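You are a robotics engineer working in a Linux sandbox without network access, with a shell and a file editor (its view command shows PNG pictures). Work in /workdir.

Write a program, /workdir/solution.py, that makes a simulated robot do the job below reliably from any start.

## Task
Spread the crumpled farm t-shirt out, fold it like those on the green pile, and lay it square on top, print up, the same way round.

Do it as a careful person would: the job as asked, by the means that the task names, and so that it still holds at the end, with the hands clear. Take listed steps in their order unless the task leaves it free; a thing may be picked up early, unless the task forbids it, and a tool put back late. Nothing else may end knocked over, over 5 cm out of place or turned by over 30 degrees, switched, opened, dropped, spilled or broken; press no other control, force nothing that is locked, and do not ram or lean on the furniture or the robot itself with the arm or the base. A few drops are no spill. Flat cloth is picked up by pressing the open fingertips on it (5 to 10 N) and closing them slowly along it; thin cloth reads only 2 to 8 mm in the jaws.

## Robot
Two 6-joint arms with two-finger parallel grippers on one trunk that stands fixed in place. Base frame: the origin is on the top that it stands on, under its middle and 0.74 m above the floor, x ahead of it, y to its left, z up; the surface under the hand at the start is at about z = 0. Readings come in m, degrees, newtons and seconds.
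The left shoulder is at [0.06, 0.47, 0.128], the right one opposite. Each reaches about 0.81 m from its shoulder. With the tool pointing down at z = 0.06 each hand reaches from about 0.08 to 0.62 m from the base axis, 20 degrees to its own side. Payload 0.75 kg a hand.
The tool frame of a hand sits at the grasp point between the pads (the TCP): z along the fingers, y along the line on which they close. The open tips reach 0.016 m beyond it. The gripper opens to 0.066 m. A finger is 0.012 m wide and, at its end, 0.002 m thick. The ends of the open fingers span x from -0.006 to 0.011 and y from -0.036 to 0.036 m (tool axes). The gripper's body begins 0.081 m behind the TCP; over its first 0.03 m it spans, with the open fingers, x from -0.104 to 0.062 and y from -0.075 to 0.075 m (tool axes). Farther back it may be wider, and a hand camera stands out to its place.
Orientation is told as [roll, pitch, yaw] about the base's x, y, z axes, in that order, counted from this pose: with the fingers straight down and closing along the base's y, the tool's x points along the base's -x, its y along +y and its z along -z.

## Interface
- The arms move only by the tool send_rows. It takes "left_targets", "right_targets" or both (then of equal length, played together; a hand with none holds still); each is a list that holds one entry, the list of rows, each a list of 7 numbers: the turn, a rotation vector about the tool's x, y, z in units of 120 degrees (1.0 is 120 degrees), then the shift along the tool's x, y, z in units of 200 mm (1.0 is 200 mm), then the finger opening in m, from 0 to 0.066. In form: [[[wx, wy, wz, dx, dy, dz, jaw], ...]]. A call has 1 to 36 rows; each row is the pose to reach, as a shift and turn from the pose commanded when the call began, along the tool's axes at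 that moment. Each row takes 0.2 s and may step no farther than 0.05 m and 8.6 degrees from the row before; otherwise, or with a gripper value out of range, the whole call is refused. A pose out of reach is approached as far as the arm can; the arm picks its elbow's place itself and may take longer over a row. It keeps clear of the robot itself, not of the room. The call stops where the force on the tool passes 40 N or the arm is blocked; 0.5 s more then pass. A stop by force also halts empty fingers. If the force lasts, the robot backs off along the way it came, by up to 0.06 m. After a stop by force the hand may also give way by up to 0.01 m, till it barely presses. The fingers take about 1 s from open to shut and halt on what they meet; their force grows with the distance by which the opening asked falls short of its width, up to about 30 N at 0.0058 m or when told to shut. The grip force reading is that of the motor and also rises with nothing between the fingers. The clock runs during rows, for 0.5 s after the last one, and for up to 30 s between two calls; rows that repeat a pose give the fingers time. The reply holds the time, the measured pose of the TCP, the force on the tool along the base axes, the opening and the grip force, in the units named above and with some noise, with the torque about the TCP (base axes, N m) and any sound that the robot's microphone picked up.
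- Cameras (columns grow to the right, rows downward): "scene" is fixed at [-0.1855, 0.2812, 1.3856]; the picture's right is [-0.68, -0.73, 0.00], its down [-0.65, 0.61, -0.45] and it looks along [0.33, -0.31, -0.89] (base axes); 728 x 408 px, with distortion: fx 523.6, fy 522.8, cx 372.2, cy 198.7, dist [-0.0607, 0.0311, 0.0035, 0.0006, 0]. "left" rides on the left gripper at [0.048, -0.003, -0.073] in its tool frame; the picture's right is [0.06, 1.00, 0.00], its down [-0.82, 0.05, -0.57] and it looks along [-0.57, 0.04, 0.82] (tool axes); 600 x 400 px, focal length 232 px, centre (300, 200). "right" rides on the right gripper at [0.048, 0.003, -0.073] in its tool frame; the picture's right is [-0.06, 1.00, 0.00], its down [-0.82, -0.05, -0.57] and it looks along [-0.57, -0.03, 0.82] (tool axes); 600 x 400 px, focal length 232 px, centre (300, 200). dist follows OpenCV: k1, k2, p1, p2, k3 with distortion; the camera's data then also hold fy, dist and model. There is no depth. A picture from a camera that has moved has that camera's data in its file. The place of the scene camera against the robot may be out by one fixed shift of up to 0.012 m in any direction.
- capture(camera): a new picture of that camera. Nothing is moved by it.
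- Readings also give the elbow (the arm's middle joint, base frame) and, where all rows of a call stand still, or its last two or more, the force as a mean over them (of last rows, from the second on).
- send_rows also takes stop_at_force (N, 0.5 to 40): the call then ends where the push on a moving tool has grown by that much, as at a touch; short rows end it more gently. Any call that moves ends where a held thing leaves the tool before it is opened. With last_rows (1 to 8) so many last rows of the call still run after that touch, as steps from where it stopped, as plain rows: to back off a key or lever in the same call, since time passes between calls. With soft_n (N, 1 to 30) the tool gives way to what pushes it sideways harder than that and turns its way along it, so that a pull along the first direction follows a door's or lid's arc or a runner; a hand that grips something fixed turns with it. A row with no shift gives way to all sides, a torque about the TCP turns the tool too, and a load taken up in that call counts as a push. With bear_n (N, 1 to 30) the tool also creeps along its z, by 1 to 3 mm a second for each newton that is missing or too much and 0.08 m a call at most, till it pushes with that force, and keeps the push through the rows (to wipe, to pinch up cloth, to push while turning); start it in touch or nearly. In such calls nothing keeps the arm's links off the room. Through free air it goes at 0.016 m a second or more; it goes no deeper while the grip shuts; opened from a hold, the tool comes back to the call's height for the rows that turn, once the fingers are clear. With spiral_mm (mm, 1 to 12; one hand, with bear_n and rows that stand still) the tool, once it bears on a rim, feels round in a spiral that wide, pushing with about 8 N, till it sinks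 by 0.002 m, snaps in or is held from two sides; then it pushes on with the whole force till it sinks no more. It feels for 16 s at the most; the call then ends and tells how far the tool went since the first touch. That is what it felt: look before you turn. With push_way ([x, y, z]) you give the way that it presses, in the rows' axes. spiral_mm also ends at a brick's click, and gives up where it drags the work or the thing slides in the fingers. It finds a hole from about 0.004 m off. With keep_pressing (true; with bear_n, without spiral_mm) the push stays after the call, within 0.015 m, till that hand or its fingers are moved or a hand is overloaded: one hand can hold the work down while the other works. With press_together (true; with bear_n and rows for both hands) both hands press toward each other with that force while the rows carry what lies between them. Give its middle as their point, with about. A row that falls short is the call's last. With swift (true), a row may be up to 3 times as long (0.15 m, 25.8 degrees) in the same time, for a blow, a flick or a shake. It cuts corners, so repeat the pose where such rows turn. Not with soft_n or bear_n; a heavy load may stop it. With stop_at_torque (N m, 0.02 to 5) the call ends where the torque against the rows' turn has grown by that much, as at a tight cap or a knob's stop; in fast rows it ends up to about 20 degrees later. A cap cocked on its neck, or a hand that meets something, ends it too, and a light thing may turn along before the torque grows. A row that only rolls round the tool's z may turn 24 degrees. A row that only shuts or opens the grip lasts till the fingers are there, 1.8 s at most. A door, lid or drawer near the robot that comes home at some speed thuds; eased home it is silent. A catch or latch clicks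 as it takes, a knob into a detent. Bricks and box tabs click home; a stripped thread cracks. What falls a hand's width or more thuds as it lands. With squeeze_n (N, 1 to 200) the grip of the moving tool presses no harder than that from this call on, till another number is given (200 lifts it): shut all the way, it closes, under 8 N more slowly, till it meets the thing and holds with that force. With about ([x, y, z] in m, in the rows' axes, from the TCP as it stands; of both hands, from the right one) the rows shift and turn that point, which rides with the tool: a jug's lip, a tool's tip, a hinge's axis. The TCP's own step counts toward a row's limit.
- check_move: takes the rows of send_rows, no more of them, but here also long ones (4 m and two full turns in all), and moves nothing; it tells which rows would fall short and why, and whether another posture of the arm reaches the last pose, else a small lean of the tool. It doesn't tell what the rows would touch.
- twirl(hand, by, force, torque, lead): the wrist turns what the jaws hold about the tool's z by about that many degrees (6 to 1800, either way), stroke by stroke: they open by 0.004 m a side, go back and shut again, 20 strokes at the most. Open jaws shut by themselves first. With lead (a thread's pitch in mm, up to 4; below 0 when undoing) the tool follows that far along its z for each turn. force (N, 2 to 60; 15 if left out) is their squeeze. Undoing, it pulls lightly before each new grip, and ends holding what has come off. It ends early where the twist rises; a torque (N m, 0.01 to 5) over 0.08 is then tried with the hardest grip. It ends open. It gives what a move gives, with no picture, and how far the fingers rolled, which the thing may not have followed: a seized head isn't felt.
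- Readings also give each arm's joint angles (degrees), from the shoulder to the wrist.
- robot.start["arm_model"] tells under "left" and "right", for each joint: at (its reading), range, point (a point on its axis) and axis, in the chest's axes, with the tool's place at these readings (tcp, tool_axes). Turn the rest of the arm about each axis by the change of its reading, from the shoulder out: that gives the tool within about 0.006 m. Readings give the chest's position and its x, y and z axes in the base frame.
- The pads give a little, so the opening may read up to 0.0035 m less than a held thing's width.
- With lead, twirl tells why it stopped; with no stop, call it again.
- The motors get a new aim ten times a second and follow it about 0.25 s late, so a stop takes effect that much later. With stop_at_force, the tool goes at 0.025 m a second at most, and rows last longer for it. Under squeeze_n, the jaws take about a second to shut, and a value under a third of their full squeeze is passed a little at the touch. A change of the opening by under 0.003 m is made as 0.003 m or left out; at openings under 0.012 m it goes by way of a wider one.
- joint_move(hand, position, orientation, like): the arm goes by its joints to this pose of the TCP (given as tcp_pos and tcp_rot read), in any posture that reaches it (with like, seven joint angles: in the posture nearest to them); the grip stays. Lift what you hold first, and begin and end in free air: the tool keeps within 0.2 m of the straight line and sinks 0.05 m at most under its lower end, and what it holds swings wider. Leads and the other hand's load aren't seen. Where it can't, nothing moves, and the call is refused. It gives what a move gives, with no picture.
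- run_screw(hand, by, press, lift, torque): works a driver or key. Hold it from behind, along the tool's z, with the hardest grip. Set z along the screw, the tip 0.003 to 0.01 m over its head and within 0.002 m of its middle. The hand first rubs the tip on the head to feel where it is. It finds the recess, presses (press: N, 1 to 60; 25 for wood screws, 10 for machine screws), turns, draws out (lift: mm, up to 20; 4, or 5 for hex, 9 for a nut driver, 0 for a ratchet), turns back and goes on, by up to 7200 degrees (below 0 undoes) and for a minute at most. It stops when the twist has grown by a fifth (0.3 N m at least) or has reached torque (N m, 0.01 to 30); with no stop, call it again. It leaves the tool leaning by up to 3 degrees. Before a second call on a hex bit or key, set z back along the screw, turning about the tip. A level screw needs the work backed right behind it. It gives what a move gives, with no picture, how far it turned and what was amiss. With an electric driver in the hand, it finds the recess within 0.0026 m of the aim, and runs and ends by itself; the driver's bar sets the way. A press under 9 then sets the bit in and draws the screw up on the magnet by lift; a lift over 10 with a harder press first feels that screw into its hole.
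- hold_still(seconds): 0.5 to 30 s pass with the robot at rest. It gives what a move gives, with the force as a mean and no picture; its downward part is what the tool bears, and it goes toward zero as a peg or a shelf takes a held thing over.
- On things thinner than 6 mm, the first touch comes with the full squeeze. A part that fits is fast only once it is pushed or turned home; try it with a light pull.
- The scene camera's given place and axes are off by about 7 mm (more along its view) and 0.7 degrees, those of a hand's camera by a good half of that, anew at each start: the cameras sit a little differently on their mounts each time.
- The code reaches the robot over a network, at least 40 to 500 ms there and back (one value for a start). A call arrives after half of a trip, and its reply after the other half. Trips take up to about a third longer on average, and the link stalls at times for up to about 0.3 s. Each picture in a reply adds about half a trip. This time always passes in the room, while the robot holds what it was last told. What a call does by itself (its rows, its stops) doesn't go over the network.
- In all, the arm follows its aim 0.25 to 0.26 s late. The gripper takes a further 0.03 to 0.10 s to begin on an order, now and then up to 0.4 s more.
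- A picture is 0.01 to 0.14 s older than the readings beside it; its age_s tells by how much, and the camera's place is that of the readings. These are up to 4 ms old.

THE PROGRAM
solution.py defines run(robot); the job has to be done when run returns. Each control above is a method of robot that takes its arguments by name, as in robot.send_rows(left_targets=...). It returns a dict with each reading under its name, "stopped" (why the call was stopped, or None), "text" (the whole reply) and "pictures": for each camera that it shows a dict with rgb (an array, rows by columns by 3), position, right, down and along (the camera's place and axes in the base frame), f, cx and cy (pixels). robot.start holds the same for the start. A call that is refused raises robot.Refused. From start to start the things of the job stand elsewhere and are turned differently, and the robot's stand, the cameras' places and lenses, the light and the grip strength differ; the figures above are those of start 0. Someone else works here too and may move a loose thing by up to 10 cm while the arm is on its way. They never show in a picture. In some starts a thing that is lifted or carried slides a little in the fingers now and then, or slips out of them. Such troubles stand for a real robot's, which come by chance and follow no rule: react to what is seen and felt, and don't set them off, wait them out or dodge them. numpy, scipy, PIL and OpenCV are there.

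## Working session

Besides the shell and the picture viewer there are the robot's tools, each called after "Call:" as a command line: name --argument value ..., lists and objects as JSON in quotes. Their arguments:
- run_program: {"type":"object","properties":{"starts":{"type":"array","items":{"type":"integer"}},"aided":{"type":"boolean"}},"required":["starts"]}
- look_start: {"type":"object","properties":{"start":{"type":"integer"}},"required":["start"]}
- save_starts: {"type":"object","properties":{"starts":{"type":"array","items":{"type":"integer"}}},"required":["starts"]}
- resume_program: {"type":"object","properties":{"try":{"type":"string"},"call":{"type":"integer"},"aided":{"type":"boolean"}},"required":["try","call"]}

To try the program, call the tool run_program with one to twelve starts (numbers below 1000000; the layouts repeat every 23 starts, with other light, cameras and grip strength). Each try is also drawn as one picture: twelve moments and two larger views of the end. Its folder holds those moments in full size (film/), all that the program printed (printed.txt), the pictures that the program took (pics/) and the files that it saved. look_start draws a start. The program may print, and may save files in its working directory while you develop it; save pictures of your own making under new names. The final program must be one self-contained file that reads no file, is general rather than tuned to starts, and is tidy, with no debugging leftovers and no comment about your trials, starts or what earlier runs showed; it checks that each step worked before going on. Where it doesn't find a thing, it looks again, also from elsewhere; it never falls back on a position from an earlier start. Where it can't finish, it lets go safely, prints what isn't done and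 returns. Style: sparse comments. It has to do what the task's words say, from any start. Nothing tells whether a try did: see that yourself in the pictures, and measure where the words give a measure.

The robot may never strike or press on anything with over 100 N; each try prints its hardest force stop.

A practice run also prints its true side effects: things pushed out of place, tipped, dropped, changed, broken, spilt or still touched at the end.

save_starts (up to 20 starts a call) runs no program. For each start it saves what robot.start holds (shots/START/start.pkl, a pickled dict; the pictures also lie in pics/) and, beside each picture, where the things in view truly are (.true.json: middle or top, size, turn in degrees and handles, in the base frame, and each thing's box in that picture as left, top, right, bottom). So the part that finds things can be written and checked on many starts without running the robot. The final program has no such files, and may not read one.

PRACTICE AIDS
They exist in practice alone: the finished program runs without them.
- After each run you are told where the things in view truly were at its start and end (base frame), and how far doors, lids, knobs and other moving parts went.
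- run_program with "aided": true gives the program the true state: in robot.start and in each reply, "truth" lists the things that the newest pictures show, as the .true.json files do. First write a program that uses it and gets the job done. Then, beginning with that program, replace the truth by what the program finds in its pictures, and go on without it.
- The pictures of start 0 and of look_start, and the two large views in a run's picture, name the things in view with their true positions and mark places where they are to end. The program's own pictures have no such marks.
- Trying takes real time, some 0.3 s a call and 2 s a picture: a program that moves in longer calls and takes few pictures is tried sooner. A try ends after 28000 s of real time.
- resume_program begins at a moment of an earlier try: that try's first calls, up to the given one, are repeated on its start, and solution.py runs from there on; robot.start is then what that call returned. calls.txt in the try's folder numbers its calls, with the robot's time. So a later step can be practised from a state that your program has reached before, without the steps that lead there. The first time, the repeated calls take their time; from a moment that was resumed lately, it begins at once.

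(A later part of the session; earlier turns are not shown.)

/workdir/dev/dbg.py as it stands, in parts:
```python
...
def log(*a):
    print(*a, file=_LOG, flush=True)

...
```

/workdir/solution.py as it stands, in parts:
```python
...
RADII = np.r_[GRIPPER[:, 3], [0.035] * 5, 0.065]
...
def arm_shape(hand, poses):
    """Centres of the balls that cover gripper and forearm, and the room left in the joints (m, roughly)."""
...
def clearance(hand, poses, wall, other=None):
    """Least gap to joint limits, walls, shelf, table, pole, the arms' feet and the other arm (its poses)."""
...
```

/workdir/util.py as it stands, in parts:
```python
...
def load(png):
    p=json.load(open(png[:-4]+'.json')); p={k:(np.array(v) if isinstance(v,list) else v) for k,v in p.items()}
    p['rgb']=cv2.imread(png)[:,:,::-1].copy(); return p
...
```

View /workdir/runs/009_start6/film.png

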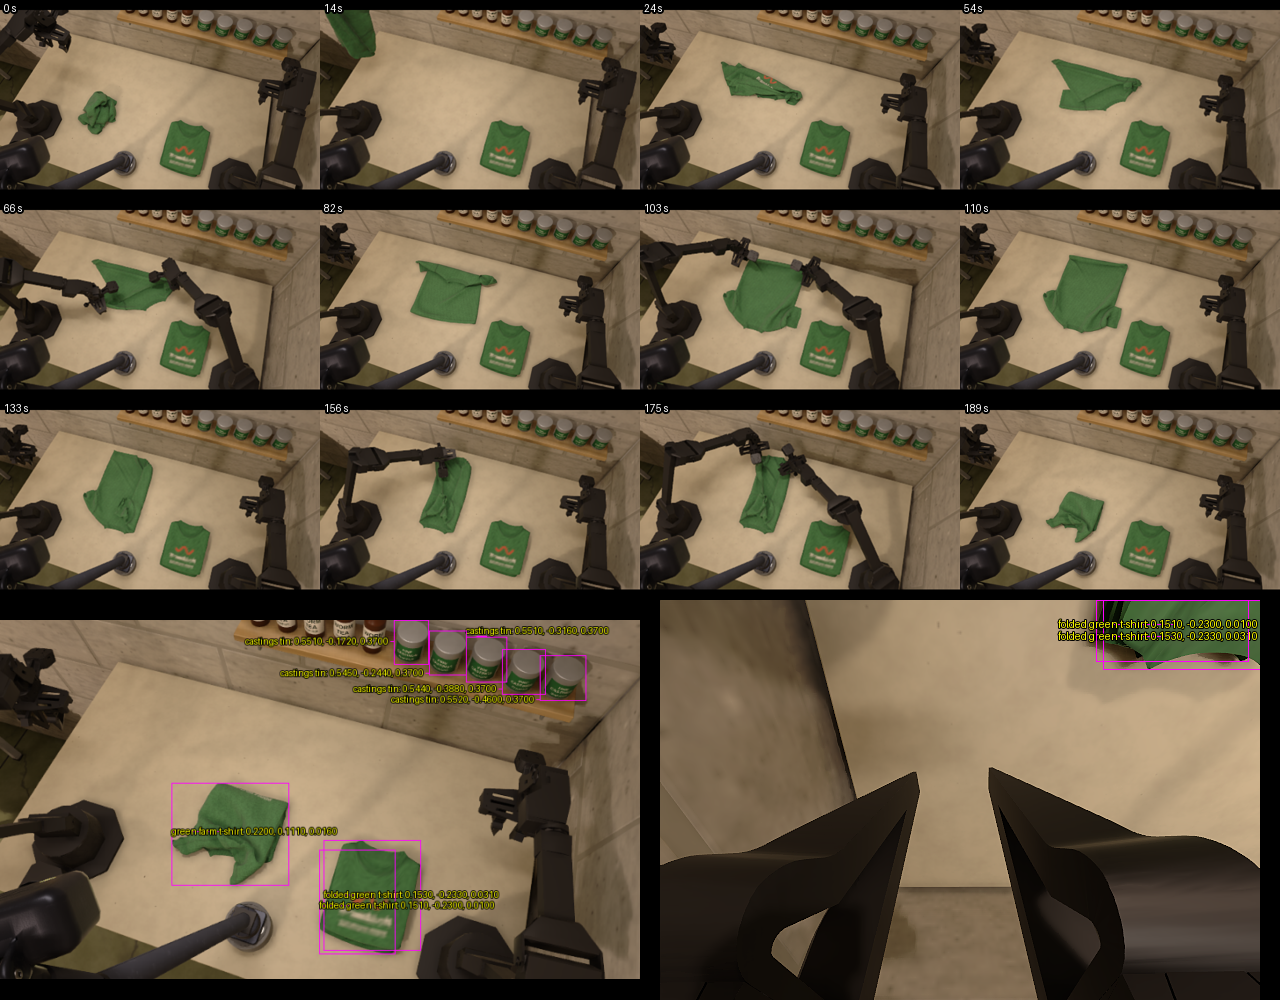

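```bash
cd /workdir && cat > /tmp/t3.py <<'E'
import sys; sys.path.insert(0,'/workdir'); import os; os.chdir('/tmp/t')
import solution as S, numpy as np, pickle
st=pickle.load(open('/workdir/shots/0/start.pkl','rb'))
for j in st['arm_model']['right']['joints'] if 'joints' in st['arm_model']['right'] else st['arm_model']['right'].items(): print(j)
def opts(h,xy,z,yaws):
    Y,L,Sd=[a.ravel() for a in np.meshgrid(yaws,np.arange(-60,76,5),np.arange(-70,71,5))]
    P=np.stack([np.full(len(Y),xy[0]),np.full(len(Y),xy[1]),np.full(len(Y),z),Y,L,Sd,0*Y],-1).astype(float)
    P=P[np.hypot(P[:,4],P[:,5])<=70]
    c=S.clearance(h,P,0.6); return P,c
for x,z in ((0.05,0.29),(0.08,0.29),(0.12,0.26),(0.18,0.2),(0.255,0.075)):
    print('x',x,'z',z)
    for yaw in (0,90,-90):
        Pr,cr=opts('right',(x,-0.303),z,[yaw]); 
        for yl in (-90,0):
            Pl,cl=opts('left',(x,-0.163),z,[yl])
            ir=np.where(cr>0)[0]; il=np.where(cl>0)[0]
            if len(ir)==0 or len(il)==0: print('  ',yaw,yl,'none',cr.max().round(3),cl.max().round(3)); continue
            a=S.arm_shape('right',Pr[ir])[0]; b=S.arm_shape('left',Pl[il])[0]
            g=(np.linalg.norm(a[:,None,:,None]-b[None,:,None,:],axis=-1)-S.RADII[:,None]-S.RADII).min((2,3))
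            tot=np.minimum(g,np.minimum(cr[ir][:,None],cl[il]))
            i,j=np.unravel_index(tot.argmax(),tot.shape)
            print('  ',yaw,yl,tot.max().round(3),Pr[ir[i],4:6],Pl[il[j],4:6],(tot>0.005).sum(), 'right alone',cr.max().round(3),Pr[cr.argmax(),4:6])
E
python3 /tmp/t3.py
```

```text
('at', [-0.12, -19.04, 0.0, 91.05, 0.02, 109.04, 0.27])
('range', [[-175.0, 175.0], [-104.0, 70.0], [0.0, 0.0], [2.0, 178.0], [-175.0, 175.0], [-105.0, 126.0], [-175.0, 175.0]])
('point', [[0.06, -0.47, -0.048], [0.06, -0.47, 0.0], [0.06, -0.47, 0.0], [0.0184, -0.4699, 0.3031], [0.2087, -0.4703, 0.3648], [0.3038, -0.4705, 0.3957], [0.3019, -0.4705, 0.291]])
('axis', [[0.0, 0.0, 1.0], [0.0021, 1.0, 0.0], [0.0, 0.0, 0.0], [0.0021, 1.0, 0.0], [0.9511, -0.002, 0.3088], [0.002, 1.0, 0.0004], [-0.0183, 0.0004, -0.9998]])
('slides', [False, False, False, False, False, False, False])
('tcp', [0.3002, -0.4704, 0.196])
('tool_axes', [[-0.9998, 0.0074, 0.0175], [0.0074, 1.0, 0.0003], [-0.0175, 0.0004, -0.9998]])
x 0.05 z 0.29
   0 -90 0.005 [-25.  -5.] [ 40. -30.] 34 right alone 0.005 [-25.  -5.]
   0 0 0.005 [-25.  -5.] [ 40. -45.] 43 right alone 0.005 [-25.  -5.]
   90 -90 0.005 [-25.   0.] [70.  0.] 0 right alone 0.005 [-25.  -5.]
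   90 0 0.003 [-20. -25.] [ 40. -45.] 0 right alone 0.005 [-25.  -5.]
   -90 -90 0.005 [-25.  -5.] [ 40. -45.] 37 right alone 0.005 [-25.  -5.]
   -90 0 0.005 [-25.  -5.] [ 40. -45.] 48 right alone 0.005 [-25.  -5.]
x 0.08 z 0.29
   0 -90 0.006 [-25.   5.] [ 45. -35.] 115 right alone 0.006 [-25.   5.]
   0 0 0.006 [-25.   5.] [ 45. -35.] 146 right alone 0.006 [-25.   5.]
   90 -90 0.005 [-25.  -5.] [70.  0.] 0 right alone 0.006 [-25.   5.]
   90 0 0.004 [-20.  25.] [40. 20.] 0 right alone 0.006 [-25.   5.]
   -90 -90 0.006 [-25.   5.] [ 45. -35.] 116 right alone 0.006 [-25.   5.]
   -90 0 0.006 [-25.   5.] [ 45. -35.] 153 right alone 0.006 [-25.   5.]
x 0.12 z 0.26
   0 -90 0.02 [-25.  15.] [ 45. -20.] 3037 right alone 0.02 [-25.  15.]
   0 0 0.02 [-25.  15.] [ 45. -25.] 3215 right alone 0.02 [-25.  15.]
   90 -90 0.019 [25. 50.] [ 45. -25.] 1951 right alone 0.02 [-25.  15.]
   90 0 0.019 [25. 50.] [ 45. -25.] 1994 right alone 0.02 [-25.  15.]
   -90 -90 0.02 [-25.  15.] [ 45. -20.] 3102 right alone 0.02 [-25.  15.]
   -90 0 0.02 [-25.  15.] [ 45. -25.] 3720 right alone 0.02 [-25.  15.]
x 0.18 z 0.2
   0 -90 0.052 [-25.  20.] [ 45. -10.] 11259 right alone 0.053 [-25. -20.]
   0 0 0.052 [-25.  20.] [50.  0.] 11954 right alone 0.053 [-25. -20.]
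   90 -90 0.05 [-20.  35.] [45.  5.] 7850 right alone 0.053 [-25. -20.]
   90 0 0.05 [-20.  35.] [45.  5.] 8840 right alone 0.053 [-25. -20.]
   -90 -90 0.052 [-25.  20.] [ 45. -10.] 12338 right alone 0.053 [-25. -20.]
   -90 0 0.052 [-25.  20.] [ 45. -10.] 13714 right alone 0.053 [-25. -20.]
x 0.255 z 0.075
   0 -90 0.057 [-35.  20.] [40.  0.] 11628 right alone 0.112 [-25.  -5.]
   0 0 0.057 [-30.  25.] [40.  0.] 12694 right alone 0.112 [-25.  -5.]
   90 -90 0.057 [-35.  40.] [40.  0.] 7247 right alone 0.109 [-25.   0.]
   90 0 0.057 [-35.  40.] [40.  0.] 9487 right alone 0.109 [-25.   0.]
   -90 -90 0.057 [-50.  20.] [40.  0.] 13475 right alone 0.114 [-25. -10.]
   -90 0 0.057 [-50.  25.] [40.  0.] 15436 right alone 0.114 [-25. -10.]
```

```bash
cd /workdir
cat > solution.py <<'E'
import time
def run(robot):
    print(time.time(), robot.start.get("clock"), list(robot.start))
E
sed -n 1,12p runs/009_start0/calls.txt
```

```text
1 0.5 s capture
2 4.6 s send_rows
3 4.8 s capture
4 5.9 s send_rows
5 8.1 s send_rows
6 13.7 s send_rows
7 19.1 s send_rows
8 20.9 s send_rows
9 24.4 s send_rows
10 24.5 s capture
11 28.8 s send_rows
12 28.9 s capture
```

Call:
resume_program --try "009_start0" --call 6

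```text
start 0: the program ran to its end; ended at 14 s after 0 calls; force stops 0; side effects: farm tee is still touched; picture: runs/010_start0/film.png
truly, at the start (base frame, m): green farm t-shirt middle [0.224, 0.186, 0.036], its own corners (two of the hem, then the upper outer ends) [[0.203, 0.164, 0.002], [0.225, 0.214, 0.002], [0.215, 0.273, 0.001], [0.266, 0.142, 0.001]], the middle of its top edge [0.216, 0.228, 0.056], 17% lying open; castings tin middle [0.552, -0.46, 0.37], turned -82.0 degrees; castings tin middle [0.544, -0.388, 0.37], turned -83.0 degrees; castings tin middle [0.551, -0.316, 0.37], turned -94.0 degrees; castings tin middle [0.545, -0.244, 0.37], turned -99.0 degrees; worm tea bottle middle [0.548, 0.14, 0.395], turned -90.0 degrees; castings tin middle [0.551, -0.172, 0.37], turned -91.0 degrees; folded green t-shirt middle [0.153, -0.233, 0.031], turned -89.0 degrees; folded green t-shirt middle [0.151, -0.23, 0.01], turned -91.0 degrees; worm tea bottle middle [0.549, 0.08, 0.395], turned -99.0 degrees
truly, at the end (base frame, m): green farm t-shirt middle [0.365, 0.482, 0.354], its own corners (two of the hem, then the upper outer ends) [[0.324, 0.441, 0.12], [0.435, 0.538, 0.285], [0.355, 0.505, 0.572], [0.396, 0.451, 0.184]], the middle of its top edge [0.402, 0.507, 0.431], 9% lying open; castings tin middle [0.552, -0.46, 0.37], turned -82.0 degrees; castings tin middle [0.544, -0.388, 0.37], turned -83.0 degrees; castings tin middle [0.551, -0.316, 0.37], turned -94.0 degrees; castings tin middle [0.545, -0.244, 0.37], turned -99.0 degrees; castings tin middle [0.551, -0.172, 0.37], turned -91.0 degrees; folded green t-shirt middle [0.153, -0.233, 0.031], turned -89.0 degrees; folded green t-shirt middle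 [0.151, -0.23, 0.01], turned -91.0 degrees
1798102226.9864204 13.7 ['stopped', 'text', 'clock', 'left_tcp_pos', 'left_tcp_rot', 'left_force', 'left_mean force', 'left_wrist_torque', 'left_grip_width', 'left_grasp_force', 'left_joint angles', 'left_elbow', 'right_tcp_pos', 'right_tcp_rot', 'right_force', 'right_mean force', 'right_wrist_torque', 'right_grip_width', 'right_grasp_force', 'right_joint angles', 'right_elbow', "left joints allow a turn about the tool's z of", 'chest position', 'chest axes', 'pictures', 'arm_model']
```

Call:
resume_program --try "009_start3" --call 6

```text
start 3: the program ran to its end; ended at 18 s after 0 calls; force stops 0; side effects: farm tee is still touched; picture: runs/011_start3/film.png
truly, at the start (base frame, m): green farm t-shirt middle [0.229, 0.204, 0.036], its own corners (two of the hem, then the upper outer ends) [[0.208, 0.182, 0.002], [0.231, 0.232, 0.002], [0.22, 0.291, 0.001], [0.271, 0.16, 0.001]], the middle of its top edge [0.221, 0.246, 0.056], 17% lying open; worm tea bottle middle [0.548, 0.14, 0.395], turned -90.0 degrees; castings tin middle [0.545, -0.244, 0.37], turned -99.0 degrees; worm tea bottle middle [0.549, 0.08, 0.395], turned -99.0 degrees; castings tin middle [0.551, -0.172, 0.37], turned -91.0 degrees; folded green t-shirt middle [0.153, -0.233, 0.031], turned -89.0 degrees; folded green t-shirt middle [0.151, -0.23, 0.01], turned -91.0 degrees; worm tea bottle middle [0.547, 0.02, 0.395], turned -95.0 degrees
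truly, at the end (base frame, m): green farm t-shirt middle [0.384, 0.509, 0.353], its own corners (two of the hem, then the upper outer ends) [[0.357, 0.453, 0.118], [0.329, 0.525, 0.269], [0.368, 0.533, 0.562], [0.406, 0.537, 0.185]], the middle of its top edge [0.363, 0.567, 0.434], 9% lying open; castings tin middle [0.545, -0.244, 0.37], turned -99.0 degrees; castings tin middle [0.551, -0.172, 0.37], turned -91.0 degrees; folded green t-shirt middle [0.153, -0.233, 0.031], turned -89.0 degrees; folded green t-shirt middle [0.151, -0.23, 0.01], turned -91.0 degrees
1798102361.4847717 18.0 ['stopped', 'text', 'clock', 'left_tcp_pos', 'left_tcp_rot', 'left_force', 'left_mean force', 'left_wrist_torque', 'left_grip_width', 'left_grasp_force', 'left_joint angles', 'left_elbow', 'right_tcp_pos', 'right_tcp_rot', 'right_force', 'right_mean force', 'right_wrist_torque', 'right_grip_width', 'right_grasp_force', 'right_joint angles', 'right_elbow', "left joints allow a turn about the tool's z of", 'chest position', 'chest axes', 'pictures', 'arm_model']
```

```bash
ls /workdir/runs | tail -5; nproc; free -g
```

```text
009_start5
009_start6
009_start9
010_start0
011_start3
2
               total        used        free      shared  buff/cache   available
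Mem:               3           0           3           0           0           3
Swap:              0           0           0
```

```bash
cd /workdir && cat > /tmp/t4.py <<'E'
import re,glob,ast,sys
for s in sys.argv[2:]:
    out=[]
    for l in open(f'runs/{sys.argv[1]}_start{s}/log.txt'):
        if 'bear_n' in l:
            m=re.search(r'\| (\w) p=(\[.*?\]) r=(\[.*?\]) F=(\[.*?\]) w=(\S+) g=(\S+)',l)
            p=ast.literal_eval(m.group(2)); r=ast.literal_eval(m.group(3))
            out.append(f"{m.group(1)}({p[0]:.2f},{p[1]:.2f}) z{p[2]*1000:.0f} w{float(m.group(5))*1000:.1f}")
    print(s,' | '.join(out[:14]))
    sh=[re.sub(r'\s+',' ',l.strip()[6:]) for l in open(f'runs/{sys.argv[1]}_start{s}/log.txt') if 'sight' in l]
    print('    ',' | '.join(x[0]+x[x.index('] [')+2:] for x in sh[:14]))
E
python3 /tmp/t4.py 009 6 17 0 3 1 10
```

```text
6 l(0.13,0.28) z17 w3.0 | l(0.42,0.40) z16 w2.6 | r(0.36,-0.04) z20 w7.8 | l(0.22,0.21) z19 w3.0 | r(0.46,-0.11) z18 w4.4 | l(0.19,0.25) z19 w3.3 | r(0.24,-0.06) z18 w3.0 | r(0.27,-0.08) z18 w3.0 | l(0.53,-0.01) z16 w2.2 | l(0.26,0.30) z19 w3.7 | l(0.52,0.23) z13 w3.7 | l(0.50,0.24) z19 w3.7 | r(0.52,0.09) z12 w5.2
     l[-0.012 0.002] 0.99 739.0 | l[ 0.01 -0.008] 0.94 441.0 | r[-0.008 0.008] 0.99 630.0 | l[-0.006 0.012] 0.95 1029.0 | r[ 0.006 -0.002] 0.97 864.0 | l[-0.002 0. ] 0.9 850.0 | r[ 0.01 -0.002] 0.99 790.0 | r[ 0.004 -0.01 ] 0.97 1347.0 | l[ 0.01 -0.004] 0.89 628.0 | l[-0.002 -0.004] 0.96 743.0 | l[0. 0.01] 0.98 1047.0 | l[ 0. -0.004] 0.95 733.0 | r[-0.008 0.014] 0.94 979.0
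17 l(0.19,0.26) z16 w4.3 | l(0.41,0.39) z18 w6.0 | r(0.36,-0.04) z18 w6.5 | l(0.25,0.20) z17 w5.3 | r(0.51,-0.13) z19 w2.4 | l(0.22,0.25) z18 w4.1 | r(0.23,-0.03) z18 w3.1 | r(0.23,-0.07) z19 w3.6 | l(0.26,0.35) z19 w3.6 | l(0.51,0.26) z19 w4.3 | r(0.49,-0.00) z21 w2.6
     l[ 0.016 -0.01 ] 0.98 553.0 | l[0.002 0.008] 0.96 893.0 | r[ 0. -0.006] 0.96 810.0 | l[ 0. -0.002] 1.0 808.0 | r[ 0.01 -0.022] 0.88 833.0 | l[ 0. -0.002] 0.98 667.0 | r[-0.014 0.022] 0.97 524.0 | r[-0.002 -0.002] 0.98 844.0 | l[-0.002 0.008] 0.96 843.0 | l[ 0. -0.01] 0.99 642.0 | r[0.012 0.002] 0.98 963.0
0 l(0.20,0.28) z16 w3.2 | l(0.31,0.38) z18 w4.0 | r(0.33,-0.05) z20 w6.9 | l(0.20,0.16) z16 w2.1 | r(0.44,-0.12) z20 w5.3 | l(0.20,0.22) z18 w3.0 | r(0.23,-0.08) z19 w2.4 | l(0.50,0.26) z18 w4.6 | l(0.26,0.32) z18 w2.9
     l[-0.004 -0.018] 0.98 483.0 | l[ 0.004 -0.002] 0.97 672.0 | r[-0.006 0.002] 0.92 758.0 | l[-0.004 0.004] 0.99 860.0 | r[ 0.008 -0.004] 0.85 1182.0 | l[0.002 0.004] 0.98 759.0 | r[-0.008 -0.01 ] 0.97 990.0 | l[ 0. -0.008] 0.98 765.0 | l[0.002 0. ] 0.97 744.0
3 l(0.21,0.29) z18 w6.3 | l(0.30,0.38) z18 w5.9 | r(0.35,-0.04) z21 w6.6 | l(0.23,0.21) z18 w3.8 | r(0.51,-0.12) z16 w2.4 | l(0.24,0.22) z18 w3.2 | r(0.50,-0.12) z10 w3.2 | l(0.19,0.29) z18 w3.2 | r(0.22,0.01) z20 w3.2 | r(0.23,-0.09) z20 w3.2 | l(0.52,0.28) z13 w3.2 | l(0.26,0.33) z18 w3.8
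     l[0.016 0.004] 0.99 846.0 | l[ 0.004 -0.002] 0.99 762.0 | r[-0.002 -0.002] 0.99 783.0 | l[0.004 0.006] 1.0 817.0 | r[ 0.004 -0.014] 0.88 554.0 | l[ 0. -0.002] 0.99 796.0 | r[0. 0.012] 0.97 541.0 | l[-0.006 0.002] 0.97 945.0 | r[-0.006 0. ] 0.99 1045.0 | r[-0.002 0.006] 0.97 759.0 | l[-0.002 0. ] 0.99 682.0 | l[0.008 0. ] 0.95 683.0
1 l(0.10,0.30) z16 w3.3 | l(0.33,0.36) z18 w3.3 | r(0.35,-0.05) z21 w5.9 | l(0.20,0.19) z17 w3.0 | r(0.43,-0.11) z20 w5.9 | l(0.18,0.25) z18 w3.3 | r(0.22,-0.04) z20 w3.0 | r(0.19,-0.05) z22 w4.1 | l(0.32,0.26) z19 w2.6 | l(0.27,0.27) z19 w3.3
     l[-0.016 -0.002] 1.0 533.0 | l[ 0.006 -0.002] 0.99 714.0 | r[-0.008 0.012] 0.97 590.0 | l[-0.004 0.008] 1.0 857.0 | r[ 0.008 -0.002] 1.0 725.0 | l[ 0.002 -0.004] 0.98 761.0 | r[-0.002 0. ] 0.99 828.0 | r[-0.002 0.004] 0.99 778.0 | l[-0.002 -0.004] 0.94 1343.0 | l[ 0. -0.002] 0.96 1065.0
10 l(0.10,0.28) z16 w3.5 | l(0.38,0.41) z16 w2.4 | r(0.34,-0.02) z18 w4.4 | l(0.24,0.24) z18 w3.3 | r(0.51,-0.09) z15 w0.7 | l(0.24,0.24) z18 w3.7 | r(0.48,-0.08) z24 w5.3 | l(0.20,0.24) z18 w3.3 | r(0.25,-0.04) z18 w3.1 | r(0.19,-0.05) z19 w3.3 | l(0.33,0.27) z18 w2.4 | l(0.27,0.29) z18 w3.1 | l(0.50,0.28) z17 w3.3
     l[0.006 0. ] 0.99 639.0 | l[0.006 0.01 ] 0.95 886.0 | r[-0.012 0. ] 0.98 829.0 | l[-0.006 -0.01 ] 0.99 808.0 | r[ 0.01 -0.022] 0.84 728.0 | l[0.002 0. ] 1.0 757.0 | r[0.004 0.02 ] 0.89 472.0 | l[-0.006 0.004] 0.99 914.0 | r[-0.018 0.002] 0.99 891.0 | r[ 0.002 -0.002] 0.99 855.0 | l[ 0.008 -0.002] 0.98 1375.0 | l[0.004 0.002] 0.98 902.0 | l[-0.016 0.002] 0.99 663.0
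```

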